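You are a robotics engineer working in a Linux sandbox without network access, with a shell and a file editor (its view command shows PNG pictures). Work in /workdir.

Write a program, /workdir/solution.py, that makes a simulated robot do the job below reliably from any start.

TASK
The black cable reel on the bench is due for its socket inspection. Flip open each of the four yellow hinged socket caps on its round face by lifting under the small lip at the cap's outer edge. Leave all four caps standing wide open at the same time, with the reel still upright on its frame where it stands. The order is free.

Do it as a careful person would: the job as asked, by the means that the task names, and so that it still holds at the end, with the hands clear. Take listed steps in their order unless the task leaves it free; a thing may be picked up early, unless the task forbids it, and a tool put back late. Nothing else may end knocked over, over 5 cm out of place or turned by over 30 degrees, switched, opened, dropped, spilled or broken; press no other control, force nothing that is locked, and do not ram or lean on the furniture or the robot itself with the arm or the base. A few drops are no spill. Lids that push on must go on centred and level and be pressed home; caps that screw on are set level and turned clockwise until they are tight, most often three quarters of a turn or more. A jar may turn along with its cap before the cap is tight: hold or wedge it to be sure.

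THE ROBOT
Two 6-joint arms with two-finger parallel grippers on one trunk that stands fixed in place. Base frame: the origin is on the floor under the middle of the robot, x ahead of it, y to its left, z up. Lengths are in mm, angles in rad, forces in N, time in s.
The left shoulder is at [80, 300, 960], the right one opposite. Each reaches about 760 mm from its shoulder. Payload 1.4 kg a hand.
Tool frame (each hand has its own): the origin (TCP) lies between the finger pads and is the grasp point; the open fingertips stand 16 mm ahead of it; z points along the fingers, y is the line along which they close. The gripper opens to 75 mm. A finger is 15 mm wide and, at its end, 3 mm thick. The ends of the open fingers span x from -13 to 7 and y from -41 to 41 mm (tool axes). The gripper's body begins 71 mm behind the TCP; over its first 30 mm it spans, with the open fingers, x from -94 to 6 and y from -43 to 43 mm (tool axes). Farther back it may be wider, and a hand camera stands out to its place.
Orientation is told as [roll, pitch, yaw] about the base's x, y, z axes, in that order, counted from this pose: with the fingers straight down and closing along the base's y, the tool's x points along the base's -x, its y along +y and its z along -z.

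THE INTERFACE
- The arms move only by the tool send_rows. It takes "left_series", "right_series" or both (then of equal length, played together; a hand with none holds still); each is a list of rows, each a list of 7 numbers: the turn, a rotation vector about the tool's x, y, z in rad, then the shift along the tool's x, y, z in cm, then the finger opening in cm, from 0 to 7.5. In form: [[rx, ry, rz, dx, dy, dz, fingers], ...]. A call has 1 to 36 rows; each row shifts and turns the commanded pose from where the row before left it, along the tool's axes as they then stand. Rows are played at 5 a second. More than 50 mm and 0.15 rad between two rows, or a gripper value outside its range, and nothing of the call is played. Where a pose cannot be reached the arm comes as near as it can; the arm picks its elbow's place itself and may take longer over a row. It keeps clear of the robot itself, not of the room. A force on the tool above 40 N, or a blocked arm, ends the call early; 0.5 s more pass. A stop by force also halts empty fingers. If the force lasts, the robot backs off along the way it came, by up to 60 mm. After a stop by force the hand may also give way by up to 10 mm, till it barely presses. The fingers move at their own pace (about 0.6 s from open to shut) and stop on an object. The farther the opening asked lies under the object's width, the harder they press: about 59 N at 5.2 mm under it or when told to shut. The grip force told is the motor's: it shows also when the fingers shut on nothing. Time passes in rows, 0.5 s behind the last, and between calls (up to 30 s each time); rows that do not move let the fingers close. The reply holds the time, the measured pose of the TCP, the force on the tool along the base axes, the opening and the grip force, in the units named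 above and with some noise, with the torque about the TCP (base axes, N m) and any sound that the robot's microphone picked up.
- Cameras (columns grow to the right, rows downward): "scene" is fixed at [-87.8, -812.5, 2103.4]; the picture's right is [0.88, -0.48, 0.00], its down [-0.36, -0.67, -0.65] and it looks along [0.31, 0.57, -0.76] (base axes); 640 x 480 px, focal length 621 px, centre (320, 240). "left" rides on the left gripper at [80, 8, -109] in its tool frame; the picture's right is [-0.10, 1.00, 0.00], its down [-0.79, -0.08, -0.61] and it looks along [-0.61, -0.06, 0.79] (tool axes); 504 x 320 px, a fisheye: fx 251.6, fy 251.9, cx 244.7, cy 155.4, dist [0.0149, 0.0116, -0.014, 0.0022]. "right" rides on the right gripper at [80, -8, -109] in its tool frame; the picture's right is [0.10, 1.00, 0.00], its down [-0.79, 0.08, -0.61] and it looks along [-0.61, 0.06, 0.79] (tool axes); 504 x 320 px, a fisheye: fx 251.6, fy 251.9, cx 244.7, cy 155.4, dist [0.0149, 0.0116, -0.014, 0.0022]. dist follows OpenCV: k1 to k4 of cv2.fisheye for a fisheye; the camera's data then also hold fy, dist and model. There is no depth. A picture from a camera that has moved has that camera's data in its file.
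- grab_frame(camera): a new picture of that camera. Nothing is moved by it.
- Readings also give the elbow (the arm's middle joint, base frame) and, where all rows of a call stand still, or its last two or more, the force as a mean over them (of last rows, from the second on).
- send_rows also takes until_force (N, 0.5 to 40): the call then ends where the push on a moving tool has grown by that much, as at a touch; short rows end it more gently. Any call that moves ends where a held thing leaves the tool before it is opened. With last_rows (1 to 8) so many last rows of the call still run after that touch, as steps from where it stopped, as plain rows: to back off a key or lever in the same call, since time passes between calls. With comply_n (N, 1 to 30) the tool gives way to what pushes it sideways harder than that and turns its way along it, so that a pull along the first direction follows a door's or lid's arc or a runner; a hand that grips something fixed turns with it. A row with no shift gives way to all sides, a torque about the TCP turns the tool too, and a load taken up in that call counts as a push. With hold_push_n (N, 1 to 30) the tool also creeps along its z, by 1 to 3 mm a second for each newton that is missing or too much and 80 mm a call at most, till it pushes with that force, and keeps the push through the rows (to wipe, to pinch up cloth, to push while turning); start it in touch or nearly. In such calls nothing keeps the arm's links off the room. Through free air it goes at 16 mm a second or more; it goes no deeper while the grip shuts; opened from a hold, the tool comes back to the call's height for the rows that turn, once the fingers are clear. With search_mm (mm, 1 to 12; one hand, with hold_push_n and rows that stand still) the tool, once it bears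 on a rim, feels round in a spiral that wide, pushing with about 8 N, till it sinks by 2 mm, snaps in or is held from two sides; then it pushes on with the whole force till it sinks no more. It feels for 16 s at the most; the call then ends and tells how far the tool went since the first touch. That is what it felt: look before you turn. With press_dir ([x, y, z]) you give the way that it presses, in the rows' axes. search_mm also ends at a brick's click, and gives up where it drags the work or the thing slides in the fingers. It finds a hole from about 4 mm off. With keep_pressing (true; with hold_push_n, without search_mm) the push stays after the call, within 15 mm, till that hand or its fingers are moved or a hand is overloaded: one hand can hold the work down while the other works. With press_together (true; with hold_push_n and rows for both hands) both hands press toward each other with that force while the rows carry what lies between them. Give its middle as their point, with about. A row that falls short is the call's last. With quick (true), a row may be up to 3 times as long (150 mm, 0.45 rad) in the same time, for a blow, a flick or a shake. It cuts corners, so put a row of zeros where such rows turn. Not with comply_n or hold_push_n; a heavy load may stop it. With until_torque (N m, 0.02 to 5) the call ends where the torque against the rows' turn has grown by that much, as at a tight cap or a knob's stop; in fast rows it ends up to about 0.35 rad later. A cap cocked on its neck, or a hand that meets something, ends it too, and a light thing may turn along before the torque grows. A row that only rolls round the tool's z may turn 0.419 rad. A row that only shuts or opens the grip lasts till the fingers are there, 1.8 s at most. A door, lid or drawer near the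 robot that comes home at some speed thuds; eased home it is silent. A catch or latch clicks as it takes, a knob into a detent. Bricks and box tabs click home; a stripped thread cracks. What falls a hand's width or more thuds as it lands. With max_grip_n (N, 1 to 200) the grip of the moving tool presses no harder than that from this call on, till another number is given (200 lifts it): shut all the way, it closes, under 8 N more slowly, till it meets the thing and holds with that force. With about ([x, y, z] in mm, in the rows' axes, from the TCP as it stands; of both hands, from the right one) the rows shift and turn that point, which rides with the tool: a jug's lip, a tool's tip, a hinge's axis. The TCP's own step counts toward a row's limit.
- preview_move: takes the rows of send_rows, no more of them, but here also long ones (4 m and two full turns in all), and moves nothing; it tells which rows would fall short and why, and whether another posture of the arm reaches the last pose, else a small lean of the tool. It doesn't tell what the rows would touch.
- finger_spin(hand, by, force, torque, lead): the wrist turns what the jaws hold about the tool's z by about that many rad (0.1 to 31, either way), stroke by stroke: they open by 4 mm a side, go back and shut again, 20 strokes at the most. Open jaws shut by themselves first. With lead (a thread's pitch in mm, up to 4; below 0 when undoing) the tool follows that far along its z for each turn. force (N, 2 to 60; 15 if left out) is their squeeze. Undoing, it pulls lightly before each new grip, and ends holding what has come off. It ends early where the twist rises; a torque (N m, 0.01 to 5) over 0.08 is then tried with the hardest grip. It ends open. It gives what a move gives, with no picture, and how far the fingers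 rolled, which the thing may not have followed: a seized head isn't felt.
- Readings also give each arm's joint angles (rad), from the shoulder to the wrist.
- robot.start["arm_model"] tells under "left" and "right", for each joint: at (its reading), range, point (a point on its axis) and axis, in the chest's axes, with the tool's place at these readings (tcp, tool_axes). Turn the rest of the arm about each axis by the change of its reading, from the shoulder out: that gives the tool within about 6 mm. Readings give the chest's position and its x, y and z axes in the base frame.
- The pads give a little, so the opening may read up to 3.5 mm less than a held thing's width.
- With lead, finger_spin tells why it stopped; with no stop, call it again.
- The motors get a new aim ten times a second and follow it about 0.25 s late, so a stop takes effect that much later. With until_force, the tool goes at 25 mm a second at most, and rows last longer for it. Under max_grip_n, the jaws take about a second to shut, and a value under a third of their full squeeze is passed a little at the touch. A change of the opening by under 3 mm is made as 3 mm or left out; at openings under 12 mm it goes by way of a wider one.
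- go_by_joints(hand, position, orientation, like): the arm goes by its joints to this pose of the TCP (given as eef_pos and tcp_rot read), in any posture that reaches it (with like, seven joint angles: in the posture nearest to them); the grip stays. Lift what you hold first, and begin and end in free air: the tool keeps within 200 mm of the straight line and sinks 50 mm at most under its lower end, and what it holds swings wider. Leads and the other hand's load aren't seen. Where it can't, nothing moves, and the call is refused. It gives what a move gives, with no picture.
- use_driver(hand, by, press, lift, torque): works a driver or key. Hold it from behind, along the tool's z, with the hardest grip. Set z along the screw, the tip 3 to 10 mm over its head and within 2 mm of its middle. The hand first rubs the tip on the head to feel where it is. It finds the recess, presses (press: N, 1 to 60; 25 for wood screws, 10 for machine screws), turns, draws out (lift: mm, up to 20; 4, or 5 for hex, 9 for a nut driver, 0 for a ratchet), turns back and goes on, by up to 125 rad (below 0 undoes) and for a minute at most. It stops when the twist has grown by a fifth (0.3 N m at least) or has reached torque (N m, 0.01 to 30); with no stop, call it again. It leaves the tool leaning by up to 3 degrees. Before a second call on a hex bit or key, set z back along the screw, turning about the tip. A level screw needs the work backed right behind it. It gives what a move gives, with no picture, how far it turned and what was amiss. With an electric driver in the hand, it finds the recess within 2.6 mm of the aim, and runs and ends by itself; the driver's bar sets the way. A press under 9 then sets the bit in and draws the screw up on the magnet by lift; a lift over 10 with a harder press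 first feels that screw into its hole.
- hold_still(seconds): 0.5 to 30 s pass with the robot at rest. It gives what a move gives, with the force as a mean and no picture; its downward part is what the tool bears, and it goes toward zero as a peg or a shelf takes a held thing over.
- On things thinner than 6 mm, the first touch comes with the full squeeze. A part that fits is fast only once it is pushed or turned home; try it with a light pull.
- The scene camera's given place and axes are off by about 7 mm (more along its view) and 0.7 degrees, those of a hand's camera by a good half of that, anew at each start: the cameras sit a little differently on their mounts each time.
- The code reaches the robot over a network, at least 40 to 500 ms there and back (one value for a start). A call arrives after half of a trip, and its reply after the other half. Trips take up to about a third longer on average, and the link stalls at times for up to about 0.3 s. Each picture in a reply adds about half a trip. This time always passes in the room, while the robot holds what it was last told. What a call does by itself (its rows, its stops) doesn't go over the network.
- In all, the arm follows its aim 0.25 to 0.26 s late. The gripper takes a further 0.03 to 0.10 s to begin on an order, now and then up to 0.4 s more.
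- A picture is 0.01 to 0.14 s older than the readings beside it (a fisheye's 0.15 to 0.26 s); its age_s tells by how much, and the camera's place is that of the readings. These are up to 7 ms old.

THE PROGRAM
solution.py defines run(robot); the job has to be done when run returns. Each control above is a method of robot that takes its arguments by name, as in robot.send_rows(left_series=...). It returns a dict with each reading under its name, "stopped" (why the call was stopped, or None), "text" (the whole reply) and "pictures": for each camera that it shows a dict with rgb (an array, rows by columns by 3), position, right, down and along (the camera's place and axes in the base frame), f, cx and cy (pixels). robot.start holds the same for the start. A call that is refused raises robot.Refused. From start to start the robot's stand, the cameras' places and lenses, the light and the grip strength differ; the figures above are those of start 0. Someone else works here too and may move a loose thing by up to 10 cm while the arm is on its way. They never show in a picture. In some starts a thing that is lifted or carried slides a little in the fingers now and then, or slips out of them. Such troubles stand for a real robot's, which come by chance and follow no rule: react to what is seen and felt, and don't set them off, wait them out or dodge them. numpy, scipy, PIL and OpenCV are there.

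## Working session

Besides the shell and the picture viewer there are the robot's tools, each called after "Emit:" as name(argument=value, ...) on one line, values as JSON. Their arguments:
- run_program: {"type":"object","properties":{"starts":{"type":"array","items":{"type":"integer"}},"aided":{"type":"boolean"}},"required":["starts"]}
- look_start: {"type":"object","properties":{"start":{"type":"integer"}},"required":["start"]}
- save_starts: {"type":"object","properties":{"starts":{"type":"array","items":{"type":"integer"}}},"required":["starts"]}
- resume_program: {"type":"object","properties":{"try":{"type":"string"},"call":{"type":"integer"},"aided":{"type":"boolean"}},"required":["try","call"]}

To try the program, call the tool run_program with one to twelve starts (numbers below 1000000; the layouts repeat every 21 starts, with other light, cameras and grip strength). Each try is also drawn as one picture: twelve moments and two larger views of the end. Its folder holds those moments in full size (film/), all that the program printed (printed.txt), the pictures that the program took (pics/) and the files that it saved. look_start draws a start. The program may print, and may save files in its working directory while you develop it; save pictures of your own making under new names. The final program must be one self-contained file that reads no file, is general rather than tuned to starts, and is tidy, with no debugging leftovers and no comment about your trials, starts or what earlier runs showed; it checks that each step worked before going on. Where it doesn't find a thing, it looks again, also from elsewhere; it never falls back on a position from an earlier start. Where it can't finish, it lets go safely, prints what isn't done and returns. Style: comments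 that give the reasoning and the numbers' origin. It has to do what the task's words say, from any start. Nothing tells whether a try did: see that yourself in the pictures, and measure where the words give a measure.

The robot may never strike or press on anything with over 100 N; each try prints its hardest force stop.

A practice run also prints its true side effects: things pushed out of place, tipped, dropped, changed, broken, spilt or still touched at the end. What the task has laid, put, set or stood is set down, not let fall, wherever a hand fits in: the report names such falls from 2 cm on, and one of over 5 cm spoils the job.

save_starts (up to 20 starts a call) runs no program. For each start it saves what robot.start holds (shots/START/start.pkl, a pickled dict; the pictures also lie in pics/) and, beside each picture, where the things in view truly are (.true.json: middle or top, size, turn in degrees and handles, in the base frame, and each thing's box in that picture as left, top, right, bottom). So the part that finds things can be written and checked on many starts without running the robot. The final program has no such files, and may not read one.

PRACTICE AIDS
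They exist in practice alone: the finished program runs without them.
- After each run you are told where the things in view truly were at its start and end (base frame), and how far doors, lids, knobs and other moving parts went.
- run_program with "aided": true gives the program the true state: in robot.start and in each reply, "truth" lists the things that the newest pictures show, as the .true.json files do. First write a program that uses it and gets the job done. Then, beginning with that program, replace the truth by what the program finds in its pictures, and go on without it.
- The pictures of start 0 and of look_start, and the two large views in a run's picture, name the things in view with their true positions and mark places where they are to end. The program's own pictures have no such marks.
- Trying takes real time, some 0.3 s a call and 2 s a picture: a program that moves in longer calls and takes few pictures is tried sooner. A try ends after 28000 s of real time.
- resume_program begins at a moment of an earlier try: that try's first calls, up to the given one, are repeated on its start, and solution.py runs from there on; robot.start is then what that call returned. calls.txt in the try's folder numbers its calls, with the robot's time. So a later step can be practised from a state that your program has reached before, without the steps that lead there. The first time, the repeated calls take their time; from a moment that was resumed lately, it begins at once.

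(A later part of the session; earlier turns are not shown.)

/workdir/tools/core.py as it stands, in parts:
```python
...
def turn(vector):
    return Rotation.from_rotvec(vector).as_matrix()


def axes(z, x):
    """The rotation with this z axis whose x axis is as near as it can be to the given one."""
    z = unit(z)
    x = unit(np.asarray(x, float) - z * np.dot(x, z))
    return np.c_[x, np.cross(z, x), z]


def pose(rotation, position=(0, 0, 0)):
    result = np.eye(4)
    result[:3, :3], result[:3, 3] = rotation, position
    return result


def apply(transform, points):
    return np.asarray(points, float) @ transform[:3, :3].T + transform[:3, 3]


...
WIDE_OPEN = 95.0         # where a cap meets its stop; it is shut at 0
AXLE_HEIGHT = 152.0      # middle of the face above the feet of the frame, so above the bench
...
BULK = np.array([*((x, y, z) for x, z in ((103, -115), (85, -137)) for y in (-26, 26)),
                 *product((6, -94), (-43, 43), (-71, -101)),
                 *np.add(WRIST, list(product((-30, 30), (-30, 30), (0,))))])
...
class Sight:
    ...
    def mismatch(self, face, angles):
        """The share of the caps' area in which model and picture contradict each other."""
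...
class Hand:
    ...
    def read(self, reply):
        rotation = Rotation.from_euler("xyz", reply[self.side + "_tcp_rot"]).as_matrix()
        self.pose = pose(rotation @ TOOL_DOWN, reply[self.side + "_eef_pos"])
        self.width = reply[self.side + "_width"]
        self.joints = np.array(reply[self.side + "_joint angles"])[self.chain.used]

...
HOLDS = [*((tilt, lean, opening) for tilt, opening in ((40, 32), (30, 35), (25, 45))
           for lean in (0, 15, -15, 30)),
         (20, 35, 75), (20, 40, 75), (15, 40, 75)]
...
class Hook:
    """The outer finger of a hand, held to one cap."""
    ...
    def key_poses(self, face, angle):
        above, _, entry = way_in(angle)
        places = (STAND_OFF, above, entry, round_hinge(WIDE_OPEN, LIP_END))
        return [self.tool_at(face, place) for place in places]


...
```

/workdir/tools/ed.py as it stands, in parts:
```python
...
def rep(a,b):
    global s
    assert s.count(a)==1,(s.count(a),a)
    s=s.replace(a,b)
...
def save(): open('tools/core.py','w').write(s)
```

```bash
cd /workdir && sed -n 330,700p tools/core.py
```

```text
        def changed(change):
            new_angles = angles.copy()
            new_angles[list(caps)] += change[6:]
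            return expected @ pose(turn(np.radians(change[:3])), change[3:6]), new_angles

        def distance(change, rays):
            to_camera, new_angles = changed(change)
            return off_outline(self.picture, rays, cap_solids(new_angles), to_camera)

        def cost(change, rays, lit, gate):
            # Yellow has to be covered by a cap, and what is beyond it must not be, unless it is
            # dark for lying in the well. From afar this is asked of points to either side of an
            # edge, as the edge itself might be drawn to the wrong side of a cap seen edge-on.
            on, within, beyond = rays
            if gate > 3:
                within, beyond = distance(change, within), distance(change, beyond)
            else:
                within = beyond = distance(change, on)
            off = np.maximum(within, 0) + lit * np.minimum(beyond, 0)
            # Cauchy's loss, so that edges of glare or of other things have little say.
            loss = gate / 4 * np.sqrt(np.log1p((4 * off / gate) ** 2))
            return np.r_[np.sign(off) * loss, ties * change]

        change = np.zeros(len(ties))
        for gate in (24, 8, 3, 2):
            near = np.abs(distance(change, self.rays[0])) < gate
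            rays = self.rays[:, near & self.sure if gate > 3 else near]
            lit = off_outline(self.picture, rays[0], [WELL], changed(change)[0]) > 0
            change = least_squares(cost, change, args=(rays, lit, gate),
                                   max_nfev=25, xtol=1e-3, ftol=1e-4).x
        to_camera, new_angles = changed(change)
        return self.judge(self.camera @ to_camera, new_angles)

    def refine(self, face, angles, caps):
        """From a rough pose: fit that, measure these caps, and fit again with them at rest."""
        face = self.fit(face, angles).face
        fit = self.fit(face, self.scan(face, angles, caps), caps)
        return self.fit(fit.face, at_stops(fit.angles, from_front=len(caps) > 1))

    def spot(self, mask):
        """The direction of a mask's middle, and the mask's spread about it."""
        rays = to_rays(self.picture, np.argwhere(mask)[:, ::-1])
        return unit(rays.mean(0)), norm(rays.std(0))

    def cover(self, blob, rotation, angles):
        """The face's pose, turned like this, at which the caps lie over a blob of yellow."""
        direction, spread = self.spot(blob)
        to_camera = pose(self.camera[:3, :3].T @ rotation, 300 * direction)
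        for _ in range(3):
            drawn = paint(self.picture, cap_solids(angles), to_camera) & self.free
            if drawn.sum() > 100:
                drawn_direction, drawn_spread = self.spot(drawn)
                to_camera[:3, 3] += norm(to_camera[:3, 3]) * (direction - drawn_direction)
                to_camera[:3, 3] *= drawn_spread / spread
        return self.camera @ to_camera

    def search(self, rotation, angles, caps):
        """Find the face anywhere in the picture and measure these caps; None if it isn't there.

        Rotation and angles are first guesses. The three largest blobs of yellow are tried, each
        with three turns of the drum: the face repeats every 90 degrees and the fit finds 20.
        """
        _, labels = cv2.connectedComponents(grow(self.yellow, 7).astype(np.uint8))
        areas = np.bincount(labels.ravel(), self.yellow.ravel())
        for label in [label for label in np.argsort(-areas)[:3] if areas[label] > 300]:
            faces = [self.cover(self.yellow & (labels == label), rotation @ turn([0, 0, spin]),
                                angles) for spin in np.radians([0, -30, 30])]
            fits = [self.refine(face, angles, caps) for face in faces]
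            if any(fit.good() for fit in fits):
                return min(filter(Fit.good, fits), key=lambda fit: fit.mismatch - fit.outlined)
        return None

    def track(self, face, angles, caps):
        """Like search, but looking first where the face is expected."""
        fit = self.refine(face, angles, caps)
        return fit if fit.good() else self.search(face[:3, :3], angles, caps)


# ---------------------------------------------------------------------------- arms

# The tool's axes at roll = pitch = yaw = 0.
TOOL_DOWN = np.diag([-1.0, 1.0, -1.0])
# Friction stops each joint about this far short of its command (rad, from the shoulder out).
JOINT_LAG = np.array([4, 10, 9, 7, 5, 4]) / 1000


class Chain:
    """Kinematics of one arm, from the robot's own arm model."""

    def __init__(self, start, side):
        model = start["arm_model"][side]
        chest = pose(np.transpose(start["chest axes"]), start["chest position"])
        limits = np.array(model["range"], float)
        self.used = limits[:, 1] > limits[:, 0]      # one of the seven listed joints is fixed
        self.low, self.high = limits[self.used].T
        self.zero = np.array(model["at"], float)[self.used]
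        self.points = apply(chest, model["point"])[self.used]
        self.axes = unit(np.array(model["axis"])[self.used] @ chest[:3, :3].T)
        tool_x, _, tool_z = model["tool_axes"]
        self.tool = chest @ pose(axes(tool_z, tool_x), model["tcp"])

    def forward(self, joints):
        """The tool's pose and the Jacobian, in which 200 mm count like 1 rad."""
        so_far, points, directions = np.eye(4), [], []
        rotations = turn(self.axes * (joints - self.zero)[:, None])
        for point, axis, rotation in zip(self.points, self.axes, rotations):
            points.append(apply(so_far, point))
            directions.append(so_far[:3, :3] @ axis)
            so_far = so_far @ pose(rotation, point - rotation @ point)
        tool = so_far @ self.tool
        return tool, np.c_[np.cross(directions, tool[:3, 3] - points) / 200, directions].T

    def inverse(self, goal, joints):
        """The joint angles near the given ones that reach the goal, or None."""
        for _ in range(30):
            tool, jacobian = self.forward(joints)
            error = np.r_[(goal[:3, 3] - tool[:3, 3]) / 200, turn_between(tool, goal)]
            if norm(error) < 2e-4:
                return joints
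            step = np.linalg.solve(jacobian.T @ jacobian + 1e-3 * np.eye(6), jacobian.T @ error)
            joints = np.clip(joints + step * min(1, 0.4 / np.abs(step).max()), self.low, self.high)
        return None

    def room(self, goals, joints):
        """How many rad the arm has to spare over these poses; -1 if one is out of reach.

        The Jacobian's least singular value counts too: it goes to zero as the elbow straightens,
        and at 0.2 the arm can still stretch by 35 mm.
        """
        least = np.inf
        for goal in goals:
            joints = self.inverse(goal, joints)
            if joints is None:
                return -1.0
            bend = norm(self.forward(joints)[1], -2) - 0.05
            least = min(least, bend, *(joints - self.low), *(self.high - joints))
        return least


class Hand:
    """One arm with its gripper and camera."""

    def __init__(self, robot, side):
        self.robot, self.side, self.chain = robot, side, Chain(robot.start, side)
        self.outward = 1 if side == "left" else -1
        self.read(robot.start)
        self.aim, self.opening = self.pose, FULL_OPENING     # what the hand is told; pose is read
        picture = robot.start["pictures"][side]
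        camera = pose(axes(picture["along"], picture["right"]), picture["position"])
        self.mount, self.gains = inv(self.pose) @ camera, np.ones(3)

    def read(self, reply):
        rotation = Rotation.from_euler("xyz", reply[self.side + "_tcp_rot"]).as_matrix()
        self.pose = pose(rotation @ TOOL_DOWN, reply[self.side + "_eef_pos"])
        self.width = reply[self.side + "_width"]
        self.joints = np.array(reply[self.side + "_joint angles"])[self.chain.used]

    def check(self, reply):
        """Take in a move's reply. After a stop the arm is held where it has got to."""
        self.read(reply)
        if reply["stopped"]:
            self.aim = self.pose
            raise Trouble(f"the {self.side} arm was stopped: {reply['stopped']}")

    def jump(self, goal):
        """Go by the joints. Unlike rows, this makes known exactly what the hand is told."""
        orientation = Rotation.from_matrix(goal[:3, :3] @ TOOL_DOWN).as_euler("xyz")
        reply = self.robot.go_by_joints(hand=self.side, position=goal[:3, 3].tolist(),
                                        orientation=orientation.tolist())
        self.aim = goal
        self.check(reply)

    def send(self, aims):
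        """Lead the commanded pose through these, within the limits of 50 mm and 36 rows."""
        rows = []
        for aim in aims:
            for next_aim in between(self.aim, aim, 45):
                row = inv(self.aim) @ next_aim
                spin = Rotation.from_matrix(row[:3, :3]).as_rotvec()
                rows.append(np.r_[spin, row[:3, 3] / 10, self.opening / 10].tolist())
                self.aim = next_aim
        for first in range(0, len(rows), 36):
            self.check(self.robot.send_rows(**{self.side + "_series": rows[first:first + 36]}))

    def move(self, *goals, step=35):
        """Go straight through the goals, step mm a row, aiming each joint ahead by its lag."""
        path = [self.pose]
        for goal in goals:
            path += between(path[-1], goal, step)
        postures = [self.joints]
        for place in path:
            postures.append(self.chain.inverse(place, postures[-1]))
            if postures[-1] is None:
                raise Trouble(f"the way is out of the {self.side} arm's reach")
        ways = np.clip(np.diff(postures[1:], axis=0) / 0.001, -1, 1)
        self.send([self.chain.forward(joints)[0] for joints in postures[2:] + JOINT_LAG * ways])

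    def picture(self):
        return self.robot.grab_frame(camera=self.side)["pictures"][self.side]

    def look(self):
        picture = self.picture()
        return Sight({**picture, "rgb": picture["rgb"] * self.gains},
                     self.pose, self.mount, self.width)

    def resting(self, inward=0.0, down=0.6):
        """The pose at rest: ahead of the shoulder, 160 mm above it, and clear of the bench.

        The fingers point ahead, and inward and down by these slopes. The camera hangs below
        them and looks 37 degrees higher than they point, so about level by default.
        """
        rotation = axes((1, -self.outward * inward, -down), (0, 0, -1))
        return pose(rotation, (340, self.outward * 280, 1120))

    def prepare(self):
        """Come to the resting pose, and find out where the camera sits and how it tints."""
        # A hand may hang below the bench's edge: it first rises straight, drawing back a little.
        raised = self.aim.copy()
        raised[:3, 3] += (-15, 0, max(0, 1030 - raised[2, 3]))
        self.send(between(self.aim, raised, 25))
        self.jump(self.resting())
        # The dark fingers need a light background. They stay put in the picture while the room
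        # does not, so the lightest of several views leaves them alone dark.
        lightest, fits = 0, []
        for inward, down in ((0, 0.2), (0.3, 0.1), (0.5, 0.4), (0.2, 0.8)):
            self.move(self.resting(inward, down))
            picture = self.picture()
            lightest = np.maximum(lightest, cv2.cvtColor(picture["rgb"], cv2.COLOR_RGB2GRAY))
            if not fits:
                self.gains = white_balance(picture["rgb"])
            fits.append(fit_mount(picture, lightest, self.width, self.mount))
            if fits[-1][1] > 0.93:       # all but the points at the rounded corners
                break
        self.mount, share = max(fits, key=lambda fit: fit[1])
        if share < 0.7:                  # one finger alone would give 0.5
            raise Trouble(f"the {self.side} camera does not show its fingertips clearly")


# ---------------------------------------------------------------------------- hooking a cap

# Places of the fingertip are (out, up) in the cap's frame.
STAND_OFF = (65, 85)     # 26 mm higher than an open cap
# The tip is the inner edge of the finger's end. With the outer edge on the hub it is 1.5 mm up,
# and aimed 0.8 mm lower than that it touches lightly.
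TOUCH = HUB + 1.5 - 0.8
LIP_END = LIP[:, 0].max() - HINGE        # its radius about the hinge

# Ways to hold the hand: (tilt, lean, opening). Tilt turns the fingers from the face's normal so
# that they point under the lip; more than 40 degrees would take the wrist among the things beside
# the reel. The opening lets the idle finger pass 10 mm clear of the open cap opposite, and at
# 40 degrees of the open neighbours too. Lean swings the hand sideways, away from its camera.
# Low over the bench, only little tilt, much lean and the full opening leave room for the hand.
HOLDS = [*((tilt, lean, opening) for tilt, opening in ((40, 32), (30, 35), (25, 45))
           for lean in (0, 15, -15, 30)),
         (20, 35, 75), (20, 40, 75), (15, 40, 75)]


def round_hinge(angle, radius, under=0.0):
    """The place at this radius along a cap at this angle, and so far under it or on the hub."""
    cos, sin = np.cos(np.radians(angle)), np.sin(np.radians(angle))
    return np.array([HINGE + radius * cos + under * sin, max(TOUCH, radius * sin - under * cos)])


def way_in(angle):
    """The places above, near and at the end of the lip of a cap at this angle.

    The last leg comes down steeply, from the height of the lip's top and 7 mm beyond its end,
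    so that the tip lands close to the lip: its rubber pad hardly slides on the hub.
    """
    entry = round_hinge(angle, LIP_END + 1.5, 7)
    return entry + (6, 26), entry + (6, 10), entry


def sweep(start, end):
    """The places that swing a cap from one angle to the other, 5 degrees apart.

    They begin 15 mm inside the lip's end. The arm yields by about 0.4 N a mm, so the lip is
    pressed with 6 N until the tip is under it: enough for the pad to carry it through the cap's
    snap, and half of what would slide the reel. Later they lie farther out, clear of other caps.
    """
    return [round_hinge(angle, np.interp(angle, (30, 55), (LIP_END - 15, LIP_END - 8)))
            for angle in np.arange(end, start, -5)[::-1]]


class Hook:
    """The outer finger of a hand, held to one cap."""

    def __init__(self, cap, hold, camera_side):
        tilt, lean, self.opening = hold
        self.cap = cap
        self.rotation = (axes((-np.tan(np.radians(tilt)), 0, -1), (0, camera_side, 0))
                         @ turn([0, np.radians(lean), 0]))
        # The finger's end is an edge from x = -10 to 5. The more it leans, the nearer to its
        # lower corner is the part that gets under the lip.
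        self.tip = np.array([-2.5 - 0.13 * lean,
                             np.sign(self.rotation[0, 1]) * self.opening / 2, 17.5])

    def tool_at(self, face, place):
        """The tool's pose with the tip at this place, in line with the middle of the lip."""
        position = (place[0], 0, place[1]) - self.rotation @ self.tip
        return face @ cap_frame(self.cap) @ pose(self.rotation, position)

    def tip_of(self, face, tool):
        """Where the tip is, as (out, across, up), with the tool at this pose."""
        return apply(inv(face @ cap_frame(self.cap)) @ tool, self.tip)

    def key_poses(self, face, angle):
        above, _, entry = way_in(angle)
        places = (STAND_OFF, above, entry, round_hinge(WIDE_OPEN, LIP_END))
        return [self.tool_at(face, place) for place in places]


# ---------------------------------------------------------------------------- the job

TRIES = 5                # for each cap
# The readings are off by up to 6 degrees, and differently in each posture. So much room is kept
# in the joints and under the hand, and so far the face may seem to shift without being moved.
JOINT_ROOM, BENCH_ROOM, SHIFT = 0.15, 15, 40


class Job:
    """What is known of the reel, and the steps of the work on it."""

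    def __init__(self, robot):
        self.hands = [Hand(robot, "left"), Hand(robot, "right")]
        self.hand = None         # the one that is away from its resting pose
        # Until it is seen, the face is only taken to be turned to the robot, its caps shut.
        self.face, self.angles = pose(axes((-1, 0, 0), (0, 0, 1))), np.zeros(4)
        self.opened = np.zeros(4, bool)      # as of the last inspection
        self.tried = Counter()               # how often each hold was used on each cap

    def use(self, hand):
        """Make this hand (or none) the working one; the other goes back to rest."""
        if self.hand:
            self.hand.opening = FULL_OPENING
            if self.hand is not hand:
                self.hand.move(self.hand.resting())
        self.hand = hand

    def find(self, hands):
        """Look round from these hands' resting poses until the face is seen."""
        for slopes, hand in product(((0.4, 0.6), (0, 0.8), (0.8, 0.9), (0.3, 0.3)), hands):
            self.use(hand)
            hand.move(hand.resting(*slopes))
            sight = hand.look()
            # From afar, wrong angles can pass for a wrong distance: the known ones go first.
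            for caps in ((), range(4)):
                fit = sight.search(self.face[:3, :3], self.angles, caps)
                if fit:
                    self.face, self.angles = fit.face, fit.angles
                    return
        raise Trouble("the reel's face is not to be seen")

    def follow(self, caps, leeway=SHIFT):
        """Look at the face and measure these caps. Tells whether it is seen within the leeway."""
        fit = self.hand.look().track(self.face, self.angles, caps)
        if fit is None or norm(fit.face[:3, 3] - self.face[:3, 3]) > leeway:
            return False
        self.face, self.angles = fit.face, fit.angles
        return True

    def front_view(self, hands, rise):
        """One of the hands, and a pose that puts its camera so far above the face's axis.

        From there no cap hides another. The camera is 150 mm from the fingertips, so from 260 mm
        they are 70 mm clear of open caps. The slopes keep the face between or below them. A hand
        that can't reach the axis stays on its own side of it.
        """
        normal, options = self.face[:3, 2], []
        for aside, hand, distance, inward, down in product((0, 120), hands, (260, 300),
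```

```bash
cd /workdir && sed -n 700,1200p tools/core.py; cat tools/cl.py; cat tools/shim.py; cat tools/ed.py
```

```text
        for aside, hand, distance, inward, down in product((0, 120), hands, (260, 300),
                                                           (0, 0.4), (0.4, 0.7)):
            inwards = hand.outward * np.cross((0, 0, 1), normal)
            rotation = axes(inward * inwards - normal - (0, 0, down), (0, 0, -1))
            camera = self.face[:3, 3] + distance * normal - aside * inwards + (0, 0, rise)
            view = pose(rotation, camera - rotation @ hand.mount[:3, 3])
            options.append((min(hand.chain.room([view], hand.joints), JOINT_ROOM), hand, view))
        return max(options, key=lambda option: option[0])[1:]

    def inspect(self, hands, caps):
        """Measure the face and these caps from the front, with the first hand that can."""
        for attempt, rise in enumerate((0, 0, 20, 20, 40, 40)):
            expected = self.face[:3, 3]
            hand, view = self.front_view(hands, rise)
            self.use(hand)
            hand.move(view)
            if self.follow(caps, np.inf):
                if norm(self.face[:3, 3] - expected) < 25:       # else a finger may hide a cap
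                    return
            elif attempt:
                self.find(hands)
        raise Trouble("the caps are not to be made out from the front")

    def plan(self, cap):
        """The hand and the hook for a cap: the most tilt that the arm and the bench allow."""
        bench = self.face[2, 3] - AXLE_HEIGHT
        options = []
        for hold, camera_side in product(HOLDS, (1, -1)):
            hook = Hook(cap, hold, camera_side)
            poses = hook.key_poses(self.face, self.angles[cap])
            clearance = min(apply(tool, BULK)[:, 2].min() for tool in poses) - bench
            for hand in self.hands:
                # No wrist goes far across the robot's middle, where the other arm rests.
                if clearance < BENCH_ROOM / 2 or hand.outward * apply(poses[0], WRIST)[1] < -50:
                    continue
                room = hand.chain.room(poses, hand.joints)
                if room > 0:
                    # 10 degrees of tilt weigh like a seventh of the room needed. A hold that
                    # has been tried on this cap gives way to one that is nearly as good.
                    score = (min(room / JOINT_ROOM, clearance / BENCH_ROOM, 1) + hold[0] / 70
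                             - abs(hold[1]) / 500 - self.tried[cap, hold] / 10)
                    options.append(((score, hand is self.hand, room), hand, hook, hold))
        if not options:
            raise Trouble("it is out of reach")
        _, hand, hook, hold = max(options, key=lambda option: option[0])
        self.tried[cap, hold] += 1
        return hand, hook

    def lead(self, hook, places, step):
        """Lead the tip through the places, step mm a row."""
        self.hand.move(*(hook.tool_at(self.face, place) for place in places), step=step)

    def steer(self, hook, place, step):
        """Lead the tip to a place and look. Gives how far it is off: out, across and up."""
        self.lead(hook, [place], step)
        if not self.follow([hook.cap]):
            raise Trouble("the face is not seen where it was")
        return np.abs(hook.tip_of(self.face, self.hand.pose) - (place[0], 0, place[1]))

    def reach(self, hook, place, step, tolerance):
        """Steer the tip till it is at a place in free air."""
        if not any(self.steer(hook, place, step).max() < tolerance for _ in range(4)):
            raise Trouble("the fingertip does not come to its place")

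    def enter(self, hook):
        """Bring the tip to the lip's end, in steps that get shorter and finer."""
        self.reach(hook, STAND_OFF, 35, 12)
        above, near, entry = way_in(self.angles[hook.cap])
        for _ in range(3):
            # The play in the joints is only taken up by a run of some length in one direction.
            self.reach(hook, above, 20, 6)
            self.reach(hook, near, 8, 3.5)
            # Finger and lip are 15 mm wide and have to overlap well. The tip must be on the hub,
            # which a leaning finger meets up to 2 mm early, with its corner.
            if np.all(self.steer(hook, entry, 5) < (6, 5, 4.5)):
                return
        raise Trouble("the fingertip does not get down beside the lip")

    def slide_under(self, hook):
        """Slide the tip in till it is at the lip.

        The pad can wedge on the hub, and more push would then only shove the reel. So the aim
        rises as it goes in: that takes the load off the pad and it slips on, still on the hub.
        """
        start = self.angles[hook.cap]
        for rise, depth in ((0, 9), (5, 11), (10, 13)):
            self.steer(hook, round_hinge(start + rise, LIP_END - depth, 1), 4)
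            out, _, up = hook.tip_of(self.face, self.hand.pose)
            if np.hypot(out - HINGE, up) < LIP_END + 1.5:
                return
        raise Trouble("the fingertip does not get under the lip")

    def lift(self, hook):
        """Swing the cap up to its stop, checking on the way that it follows."""
        done = self.angles[hook.cap]
        for angle in np.arange(done + 30, WIDE_OPEN - 15, 30):
            self.lead(hook, sweep(done, angle), 5)
            self.angles[hook.cap] = done = angle
            # The soft arm lets the cap trail by up to 15 degrees; 5 more for measuring. If the
            # look fails the sweep can go on, as it is in free air without the cap.
            if self.follow([hook.cap]) and self.angles[hook.cap] < angle - 20:
                raise Trouble("the cap does not follow the finger")
        # The tip is behind the cap's plate, and aimed 7 degrees past the stop it presses with 5 N.
        self.lead(hook, sweep(done, WIDE_OPEN + 7), 5)
        self.angles[hook.cap] = WIDE_OPEN    # a first guess for the inspection that follows

    def withdraw(self, hook):
        """Take the tip out from under the cap, at whatever angle that is, then off the face."""
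        out, _, up = hook.tip_of(self.face, self.hand.pose)
        if up < STAND_OFF[1] - 12:
            clear = (min(out + 25, 86), max(up + 6, 12))     # 86 is 7 mm beyond a shut lip
            self.lead(hook, [clear, STAND_OFF], 12)

    def open_cap(self, cap):
        hand, hook = self.plan(cap)
        if hand is not self.hand:
            self.inspect([hand], ())     # each arm's readings are off in a way of their own
        hand.opening = hook.opening
        try:
            self.enter(hook)
            self.slide_under(hook)
            self.lift(hook)
        finally:
            self.withdraw(hook)

    def names(self):
        """The caps by name, in the order of work.

        The lowest needs the most room and goes first, then the one opposite: the hand can be
        tilted little at these two, and its idle finger would not pass between open side caps.
        """
        lowest = min(range(4), key=lambda cap: (self.face @ cap_frame(cap))[2, 0])
        return {name: (lowest + quarters) % 4
                for name, quarters in (("bottom", 0), ("top", 2), ("left", 3), ("right", 1))}

    def work(self):
        """Open one cap after the other until an inspection shows all four wide open."""
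        for hand in self.hands:
            hand.prepare()
        self.find(self.hands)
        tries = np.zeros(4, int)
        while True:
            self.inspect(sorted(self.hands, key=lambda hand: hand is not self.hand), range(4))
            self.opened = self.angles > WIDE_OPEN - 5
            waiting = [(name, cap) for name, cap in self.names().items()
                       if not self.opened[cap] and tries[cap] < TRIES]
            if not waiting:
                return
            name, cap = waiting[0]
            tries[cap] += 1
            try:
                self.open_cap(cap)
            except Trouble as trouble:
                print(f"The {name} cap, try {tries[cap]}: {trouble}.")


def run(robot):
    job = Job(robot)
    for step in (job.work, lambda: job.use(None)):
        try:
            step()
        except (Trouble, robot.Refused) as trouble:
            print(f"Cannot go on: {trouble}.")
    undone = [name for name, cap in job.names().items() if not job.opened[cap]]
    print(f"Caps not seen wide open: {', '.join(undone)}." if undone
          else "All four caps stand wide open.")
import sys; sys.path.insert(0,'tools')
from core import *
np.set_printoptions(precision=0,suppress=True,linewidth=220)
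F0=pose(axes([-1,0,0],[0,-.264,.965]),(611,79.7,1052.3))
for cap in (2,1,3):
  for hold in HOLDS:
    for cs in (1,-1):
        h=Hook(cap,hold,cs); out=[]
        for rv in ((0,0,0),(8,0,0),(-8,0,0),(0,6,0),(0,-6,0),(8,6,0),(8,-6,0)):
            F=pose(turn(np.radians(rv))@F0[:3,:3],F0[:3,3]); P=h.key_poses(F,0)
            out.append(min(apply(p,BULK)[:,2].min() for p in P)-F[2,3]+AXLE_HEIGHT)
        if max(out)>5 and min(out)<15: print(cap,hold,cs,np.array(out))


# ======================================================= development logging only
import time as _time
np.set_printoptions(precision=1,suppress=True,linewidth=250)
_LOG=open('log.txt','w'); _S={'truth':'','n':0,'clock':0,'force':None}
def _log(*a): print(f"{_S['clock']:6.1f}",*a,file=_LOG,flush=True)
def _truth(reply):
    d={t['name']:t for t in reply.get('truth',[])}
    if not d: return ''
    return 'TRUE '+str([d.get(f'cable reel {k} socket flap',{}).get('now') for k in ('first','fourth','third','second')]+[d.get('cable reel drum',{}).get('now')]+[d.get('cable reel',{}).get('centre')])
def _picture(self):
    g=self.robot.grab_frame(camera=self.side); _S['truth']=_truth(g); _S['n']+=1
    return g['pictures'][self.side]
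Hand.picture=_picture
_read=Hand.read
def _read2(self,reply):
    _read(self,reply); _S['clock']=reply.get('clock',0); _S['force']=np.array(reply[self.side+'_wrist_force'])
    for l in reply.get('text','').split('\n'):
        if any(w in l for w in ('sound','short','click','thud','stopped','near as')): _log('   TEXT',l[:200])
Hand.read=_read2
_fm=fit_mount
def fit_mount(picture,grey,opening,mount):
    m,q=_fm(picture,grey,opening,mount); _log('mount',(inv(mount)@m)[:3,3],f'{q:.2f}'); return m,q
_ref=Sight.refine
def _ref2(self,*a):
    f=_ref(self,*a); _S['q']=f'{f.mismatch:.3f}/{f.outlined:.2f}'; _S.setdefault('qs',[]).append(_S['q']); return f
Sight.refine=_ref2
_search=Sight.search
def _search2(self,r,a,c):
    _S['qs']=[]; t=_time.process_time(); f=_search(self,r,a,c)
    _log(f"SEARCH pic{_S['n']}",None if f is None else (f.face[:3,3],f.face[:3,0].round(2).tolist(),f.angles),*_S['qs'],_S['truth'],f'{_time.process_time()-t:.1f}s'); return f
Sight.search=_search2
_hi=Hook.__init__
def _hi2(self,cap,hold,cs): _hi(self,cap,hold,cs); self.hold=hold
Hook.__init__=_hi2
_plan=Job.plan
def _plan2(self,cap):
    h,k=_plan(self,cap); P=k.key_poses(self.face,self.angles[cap])
    _log(f'=== cap {cap} at {self.angles[cap]:.0f}',h.side,f'tilt {k.hold[0]} lean {k.hold[1]} w {k.hold[2]} cam {P[0][2,0]:.2f} room {h.chain.room(P,h.joints):.2f} clear {min(apply(p,BULK)[:,2].min() for p in P)-self.face[2,3]+152:.0f}'); return h,k
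Job.plan=_plan2
_lead=Job.lead
def _lead2(self,hook,places,step):
    _S['lead']=(hook,places[-1]); _lead(self,hook,places,step)
Job.lead=_lead2
_follow=Job.follow
def _follow2(self,caps,*a):
    old=self.face; ok=_follow(self,caps,*a); tail=(f"q {_S['q']}",'' if ok else 'UNSEEN',self.angles,_S['truth'])
    if len(caps)!=1: _log(f"FRONT pic{_S['n']}",self.hand.side,self.face[:3,3],self.face[:3,0].round(2).tolist(),*tail)
    else:
        hook,place=_S['lead']; C=(self.face@cap_frame(hook.cap))[:3,:3]
        _log(f"pic{_S['n']} goal",np.array(place,float),'tip',hook.tip_of(self.face,self.hand.pose),'read',hook.tip_of(old,self.hand.pose),'F',C.T@_S['force'],*tail)
    return ok
Job.follow=_follow2
_wd=Job.withdraw
def _wd2(self,hook):
    C=(self.face@cap_frame(hook.cap))[:3,:3]
    _log('withdraw from',hook.tip_of(self.face,self.hand.pose),'F',C.T@_S['force']); _wd(self,hook)
Job.withdraw=_wd2
import pickle as _pk
_M=[]
_move=Hand.move
def _move2(self,*goals,step=35):
    q0,p0,a0=self.joints.copy(),self.pose,self.aim; sent=[]
    send=self.send; self.send=lambda aims:(sent.extend(aims),send(aims))
    try: _move(self,*goals,step=step)
    finally:
        del self.send; q=q0; Q=[]
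        for a in [a0]+sent:
            r=self.chain.inverse(a,q); q=q if r is None else r; Q.append(q)
        _M.append(dict(side=self.side,q0=q0,p0=p0,Q=np.array(Q),q=self.joints.copy(),p=self.pose,goal=goals[-1],qgoal=self.chain.inverse(goals[-1],q),qik=self.chain.inverse(self.pose,self.joints),step=step,clock=_S['clock'],F=_S['force'],lead=None if 'lead' not in _S else (_S['lead'][0].cap,np.array(_S['lead'][1]))))
        _S['lead_last']=_S.get('lead'); _pk.dump((self.robot.start['arm_model'],_M),open('moves.pkl','wb'))
Hand.move=_move2
s=open('tools/core.py').read()
def rep(a,b):
    global s
    assert s.count(a)==1,(s.count(a),a)
    s=s.replace(a,b)
def span(a,b,new):
    global s
    i=s.index(a); j=s.index(b,i); s=s[:i]+new+s[j:]
def save(): open('tools/core.py','w').write(s)
```

```bash
cd /workdir && cp tools/core.py tools/core_015.py && cat > /tmp/e1.py <<'EOF'
import sys; sys.path.insert(0,'tools')
from ed import *
rep('''        bench = self.face[2, 3] - AXLE_HEIGHT
        options = []
''','''        # The face stands upright: heights are taken along it, free of the readings' tilt.
        up = axes(self.face[:3, 2], (0, 0, 1))[:, 0]
        bench = self.face[:3, 3] @ up - AXLE_HEIGHT
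        options = []
''')
rep('''            clearance = min(apply(tool, BULK)[:, 2].min() for tool in poses) - bench
''','''            clearance = min(np.min(apply(tool, BULK) @ up) for tool in poses) - bench
''')
save()
EOF
python3 /tmp/e1.py
cat > tools/cl2.py <<'EOF'
import sys; sys.path.insert(0,'tools')
from core import *
np.set_printoptions(precision=0,suppress=True,linewidth=220)
for spin in (0,15,-15):
  F0=pose(axes([-1,0,0],[0,-np.sin(np.radians(spin)),np.cos(np.radians(spin))]),(611,79.7,1052.3))
  print('spin',spin)
  for cap in (2,1,3):
    for hold in HOLDS:
      for cs in (1,-1):
        h=Hook(cap,hold,cs); out=[]
        for rv in ((0,0,0),(8,0,0),(-8,0,0),(0,6,0),(0,-6,0),(8,6,0),(8,-6,0)):
            F=pose(turn(np.radians(rv))@F0[:3,:3],F0[:3,3]); P=h.key_poses(F,0)
            up=axes(F[:3,2],(0,0,1))[:,0]
            out.append(min(np.min(apply(p,BULK)@up) for p in P)-F[:3,3]@up+AXLE_HEIGHT)
        if max(out)>7.5 and (out[0]<15 or cap==2): print(cap,hold,cs,np.array(out))
EOF
python3 tools/cl2.py; cat tools/plan_test.py; grep -h '===' runs/015_*/log.txt | awk '{print $4,$7,$8,$9,$10,$11,$12,$13,$14,$15,$16,$17,$18,$19}' | sort | head -60
```

```text
spin 0
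2 (20, 35, 75) 1 [  2.  17. -18.   2.   2.  17.  17.]
2 (20, 35, 75) -1 [  2. -18.  17.   2.   2. -18. -18.]
2 (20, 40, 75) 1 [  7.  19. -16.   7.   7.  19.  19.]
2 (20, 40, 75) -1 [  7. -16.  19.   7.   7. -16. -16.]
2 (15, 40, 75) 1 [23. 33.  0. 23. 23. 33. 33.]
2 (15, 40, 75) -1 [23.  0. 33. 23. 23.  0.  0.]
spin 15
2 (20, 35, 75) 1 [19. 23. 17. 19. 19. 23. 23.]
2 (20, 40, 75) 1 [22. 28. 19. 22. 22. 28. 28.]
2 (15, 40, 75) 1 [36. 42. 33. 36. 36. 42. 42.]
1 (40, 30, 32) -1 [ -3.  19. -21.  -3.  -3.  19.  19.]
3 (40, 0, 32) 1 [ 15. -16.  39.  15.  15. -17. -17.]
3 (40, 0, 32) -1 [  4. -15.  25.   4.   4. -15. -15.]
3 (30, 0, 35) -1 [ 9. -8. 28.  9.  9. -8. -8.]
3 (25, 0, 45) -1 [12. -2. 30. 12. 12. -2. -2.]
spin -15
2 (20, 35, 75) -1 [19. 17. 23. 19. 19. 17. 17.]
2 (20, 40, 75) -1 [22. 19. 28. 22. 22. 18. 18.]
2 (15, 40, 75) -1 [36. 33. 42. 36. 36. 33. 33.]
1 (40, 0, 32) 1 [  4.  25. -15.   4.   4.  26.  26.]
1 (40, 0, 32) -1 [ 15.  39. -16.  15.  15.  39.  39.]
1 (30, 0, 35) 1 [ 9. 28. -8.  9.  9. 28. 28.]
1 (25, 0, 45) 1 [12. 30. -2. 12. 12. 30. 30.]
3 (40, 30, 32) 1 [ -3. -21.  19.  -3.  -3. -22. -22.]
import sys,pickle,time; sys.path.insert(0,'tools')
from core import *
np.set_printoptions(precision=2,suppress=True,linewidth=200)
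class R: start=pickle.load(open('shots/0/start.pkl','rb'))
_hi=Hook.__init__
def _hi2(self,cap,hold,cs): _hi(self,cap,hold,cs); self.hold=hold
Hook.__init__=_hi2
job=Job(R)
for h in job.hands:
    h.joints=h.chain.inverse(h.resting(),h.joints); h.pose=h.resting()
for x,y in [(571,80),(621,80),(671,80),(471,80),(761,80),(561,180),(561,-20),(661,180),(661,-20)]:
    job.face=pose(axes([-1,0,0],[0,-.264,.965]),(x,y,1045)); out=[]; job.tried.clear()
    job.hand=job.hands[0]; t=time.time()
    for name,cap in job.names().items():
        out.append('| '+name[0])
        for _ in range(3):
            try:
                h,k=job.plan(cap); P=k.key_poses(job.face,0)
                out.append(f'{h.side[0]}{k.hold[0]},{k.hold[1]}{"d" if P[0][2,0]<0 else "u"}(r{h.chain.room(P,h.joints):.2f} c{min(apply(p,BULK)[:,2].min() for p in P)-893:.0f})')
            except Trouble as e: out.append('none')
    print(x,y,*out,f'{(time.time()-t)/12:.1f}s')
0 left tilt 25 lean 0 w 45 cam -0.20 room 0.17 clear 147
0 left tilt 25 lean 0 w 45 cam -0.25 room 0.17 clear 139
0 left tilt 25 lean 0 w 45 cam -0.30 room 0.16 clear 142
0 left tilt 30 lean 0 w 35 cam -0.23 room 0.18 clear 156
0 left tilt 30 lean 0 w 35 cam -0.23 room 0.18 clear 159
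0 left tilt 30 lean 0 w 35 cam -0.24 room 0.18 clear 157
0 left tilt 30 lean 0 w 35 cam -0.26 room 0.16 clear 158
0 left tilt 30 lean 0 w 35 cam -0.26 room 0.18 clear 155
0 left tilt 30 lean 0 w 35 cam -0.31 room 0.16 clear 159
0 left tilt 30 lean 15 w 35 cam -0.01 room 0.18 clear 145
0 left tilt 40 lean 15 w 32 cam -0.10 room 0.17 clear 178
0 left tilt 40 lean 15 w 32 cam -0.11 room 0.17 clear 182
1 left tilt 40 lean 0 w 32 cam -0.95 room 0.27 clear 74
1 left tilt 40 lean 0 w 32 cam -0.95 room 0.30 clear 80
1 left tilt 40 lean 0 w 32 cam -0.96 room 0.30 clear 69
1 left tilt 40 lean 0 w 32 cam -0.96 room 0.32 clear 69
1 left tilt 40 lean 0 w 32 cam -0.96 room 0.32 clear 73
1 left tilt 40 lean 0 w 32 cam -0.97 room 0.28 clear 67
1 left tilt 40 lean 0 w 32 cam -0.97 room 0.30 clear 69
1 left tilt 40 lean 0 w 32 cam -0.97 room 0.30 clear 70
1 left tilt 40 lean 0 w 32 cam -0.97 room 0.30 clear 71
1 left tilt 40 lean 0 w 32 cam -0.97 room 0.31 clear 68
1 left tilt 40 lean 0 w 32 cam -0.98 room 0.30 clear 62
1 left tilt 40 lean 0 w 32 cam -0.99 room 0.32 clear 42
2 left tilt 15 lean 40 w 75 cam -0.31 room 0.29 clear 17
2 left tilt 20 lean 35 w 75 cam -0.35 room 0.31 clear 24
2 left tilt 20 lean 35 w 75 cam -0.37 room 0.20 clear 20
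2 left tilt 20 lean 35 w 75 cam -0.37 room 0.24 clear 21
2 left tilt 20 lean 35 w 75 cam -0.38 room 0.23 clear 20
2 left tilt 20 lean 35 w 75 cam -0.40 room 0.24 clear 22
2 left tilt 20 lean 35 w 75 cam -0.40 room 0.32 clear 15
2 left tilt 20 lean 35 w 75 cam -0.41 room 0.23 clear 19
2 left tilt 20 lean 35 w 75 cam -0.41 room 0.29 clear 19
2 left tilt 20 lean 35 w 75 cam -0.41 room 0.30 clear 20
2 left tilt 20 lean 35 w 75 cam -0.42 room 0.32 clear 28
2 left tilt 20 lean 35 w 75 cam -0.43 room 0.35 clear 21
3 right tilt 40 lean 15 w 32 cam -0.96 room 0.34 clear 35
3 right tilt 40 lean 15 w 32 cam -0.97 room 0.31 clear 32
3 right tilt 40 lean 15 w 32 cam -0.97 room 0.36 clear 34
3 right tilt 40 lean 15 w 32 cam -0.97 room 0.36 clear 35
3 right tilt 40 lean 15 w 32 cam -0.98 room 0.28 clear 46
3 right tilt 40 lean 15 w 32 cam -0.98 room 0.34 clear 37
3 right tilt 40 lean 15 w 32 cam -0.98 room 0.34 clear 39
3 right tilt 40 lean 15 w 32 cam -0.98 room 0.35 clear 35
3 right tilt 40 lean 15 w 32 cam -0.98 room 0.36 clear 25
3 right tilt 40 lean 15 w 32 cam -0.99 room 0.28 clear 44
3 right tilt 40 lean 15 w 32 cam -0.99 room 0.32 clear 27
3 right tilt 40 lean 15 w 32 cam -0.99 room 0.35 clear 28
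```

```bash
cd /workdir && awk 'length>100{print FILENAME": "FNR": "length}' tools/core.py; python3 -m pyflakes tools/core.py 2>&1 | head; python3 - <<'EOF'
import ast,re,collections
src=open('/workdir/tools/core.py').read()
t=ast.parse(src)
names=[n.name for n in ast.walk(t) if isinstance(n,(ast.FunctionDef,ast.ClassDef))]
names+=[x.id for n in t.body if isinstance(n,ast.Assign) for tg in n.targets for x in ast.walk(tg) if isinstance(x,ast.Name)]
names+=[a.asname or a.name for n in t.body if isinstance(n,(ast.Import,ast.ImportFrom)) for a in n.names]
names+=[n.attr for n in ast.walk(t) if isinstance(n,ast.Attribute) and isinstance(n.ctx,ast.Store)]
for n in sorted(set(names)):
    if len(re.findall(r'\b'+n+r'\b',src))<2: print('used once:',n)
print('open( :', 'open(' in src.replace('_open(',''), '| truth:', 'truth' in src)
EOF
grep -n -i -E 'trial|start [0-9]|earlier|run [0-9]' tools/core.py; python3 tools/plan_test.py; cp tools/core.py solution.py; python3 -c "import solution; print('ok')"
```

```text
python3.13: No module named pyflakes
open( : False | truth: False
317:            trials = np.tile(angles, (20, 1))
318:            trials[:, cap] = np.linspace(0, WIDE_OPEN, 20)
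319:            best = min(trials, key=lambda trial: self.mismatch(face, trial))
571 80 | b l20,35d(r0.15 c19) l20,40d(r0.24 c22) l15,40d(r0.29 c36) | t l40,15d(r0.19 c181) l40,30u(r0.20 c175) l40,0d(r0.14 c176) | l l40,0d(r0.32 c68) l40,15d(r0.30 c107) l40,-15d(r0.28 c35) | r r40,15d(r0.36 c34) r40,30d(r0.31 c71) r40,15d(r0.36 c34) 0.1s
621 80 | b l20,35d(r0.23 c19) l20,40d(r0.32 c22) l15,40d(r0.32 c36) | t l30,0d(r0.18 c157) l30,15d(r0.21 c162) l30,-15u(r0.18 c151) | l l40,0d(r0.31 c68) l40,-15d(r0.31 c35) l40,15d(r0.27 c107) | r r40,15d(r0.35 c34) r40,30d(r0.26 c71) r40,15d(r0.35 c34) 0.1s
671 80 | b l20,35d(r0.32 c19) l20,40d(r0.34 c22) l15,40d(r0.34 c36) | t l25,0d(r0.17 c143) l25,15d(r0.19 c149) l25,-15u(r0.16 c137) | l l40,0d(r0.29 c68) l40,-15d(r0.33 c35) l40,15d(r0.21 c107) | r r40,15d(r0.31 c34) r40,30d(r0.18 c71) r40,15d(r0.31 c34) 0.1s
471 80 | b l15,40d(r0.20 c36) l15,40d(r0.20 c36) l15,40d(r0.20 c36) | t l40,0u(r0.17 c154) l40,-15u(r0.24 c173) l40,15d(r0.15 c181) | l l40,0d(r0.33 c68) l40,15d(r0.35 c107) l40,-15d(r0.24 c35) | r r40,15d(r0.33 c34) r40,30d(r0.35 c71) r40,15d(r0.33 c34) 0.1s
761 80 | b l20,35d(r0.27 c19) l20,40d(r0.22 c22) l15,40d(r0.21 c36) | t none none none | l l40,-15d(r0.27 c35) l40,0d(r0.13 c68) l40,-15d(r0.27 c35) | r r25,0d(r0.25 c12) r25,0d(r0.25 c12) r30,0d(r0.25 c8) 0.1s
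561 180 | b l20,40d(r0.18 c22) l15,40d(r0.22 c36) l20,40d(r0.18 c22) | t l40,0d(r0.24 c176) l40,15d(r0.25 c181) l40,-15u(r0.24 c173) | l l40,0d(r0.27 c68) l40,15d(r0.28 c107) l40,-15d(r0.21 c35) | r r40,15d(r0.35 c34) r40,30d(r0.27 c71) r40,15d(r0.35 c34) 0.1s
561 -20 | b l20,35d(r0.21 c19) l20,40d(r0.30 c22) l15,40d(r0.34 c36) | t r40,-15d(r0.24 c163) r40,0d(r0.14 c176) r40,-15d(r0.24 c163) | l l40,0d(r0.35 c68) l40,-15d(r0.33 c35) l40,15d(r0.30 c107) | r r40,15d(r0.33 c34) r40,30d(r0.31 c71) r40,15d(r0.33 c34) 0.1s
661 180 | b l20,35d(r0.26 c19) l20,40d(r0.28 c22) l15,40d(r0.28 c36) | t l30,0d(r0.21 c157) l30,-15u(r0.21 c151) l30,15d(r0.20 c162) | l l40,0d(r0.26 c68) l40,-15d(r0.26 c35) l40,15d(r0.21 c107) | r r40,15d(r0.27 c34) r40,15d(r0.27 c34) r30,15d(r0.24 c40) 0.1s
661 -20 | b l20,35d(r0.38 c19) l20,40d(r0.39 c22) l15,40d(r0.38 c36) | t r30,-15d(r0.18 c144) r25,-15d(r0.23 c130) r30,-15d(r0.18 c144) | l l40,0d(r0.30 c68) l40,-15d(r0.37 c35) l40,15d(r0.19 c107) | r r40,15d(r0.32 c34) r40,30d(r0.23 c71) r40,15d(r0.32 c34) 0.1s
ok
```

```bash
cd /workdir && python3 - <<'EOF'
import sys; sys.path.insert(0,'tools')
from ed import *
rep('''            trials = np.tile(angles, (20, 1))
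            trials[:, cap] = np.linspace(0, WIDE_OPEN, 20)
            best = min(trials, key=lambda trial: self.mismatch(face, trial))
''','''            guesses = np.tile(angles, (20, 1))
            guesses[:, cap] = np.linspace(0, WIDE_OPEN, 20)
            best = min(guesses, key=lambda guess: self.mismatch(face, guess))
''')
save()
EOF
cp tools/core.py solution.py && python3 -c "import solution" && md5sum solution.py && tail -5 solution.py
```

```text
aa0c8bf74a33ec0715c4a6ea8ce1c69b  solution.py
        except (Trouble, robot.Refused) as trouble:
            print(f"Cannot go on: {trouble}.")
    undone = [name for name, cap in job.names().items() if not job.opened[cap]]
    print(f"Caps not seen wide open: {', '.join(undone)}." if undone
          else "All four caps stand wide open.")
```

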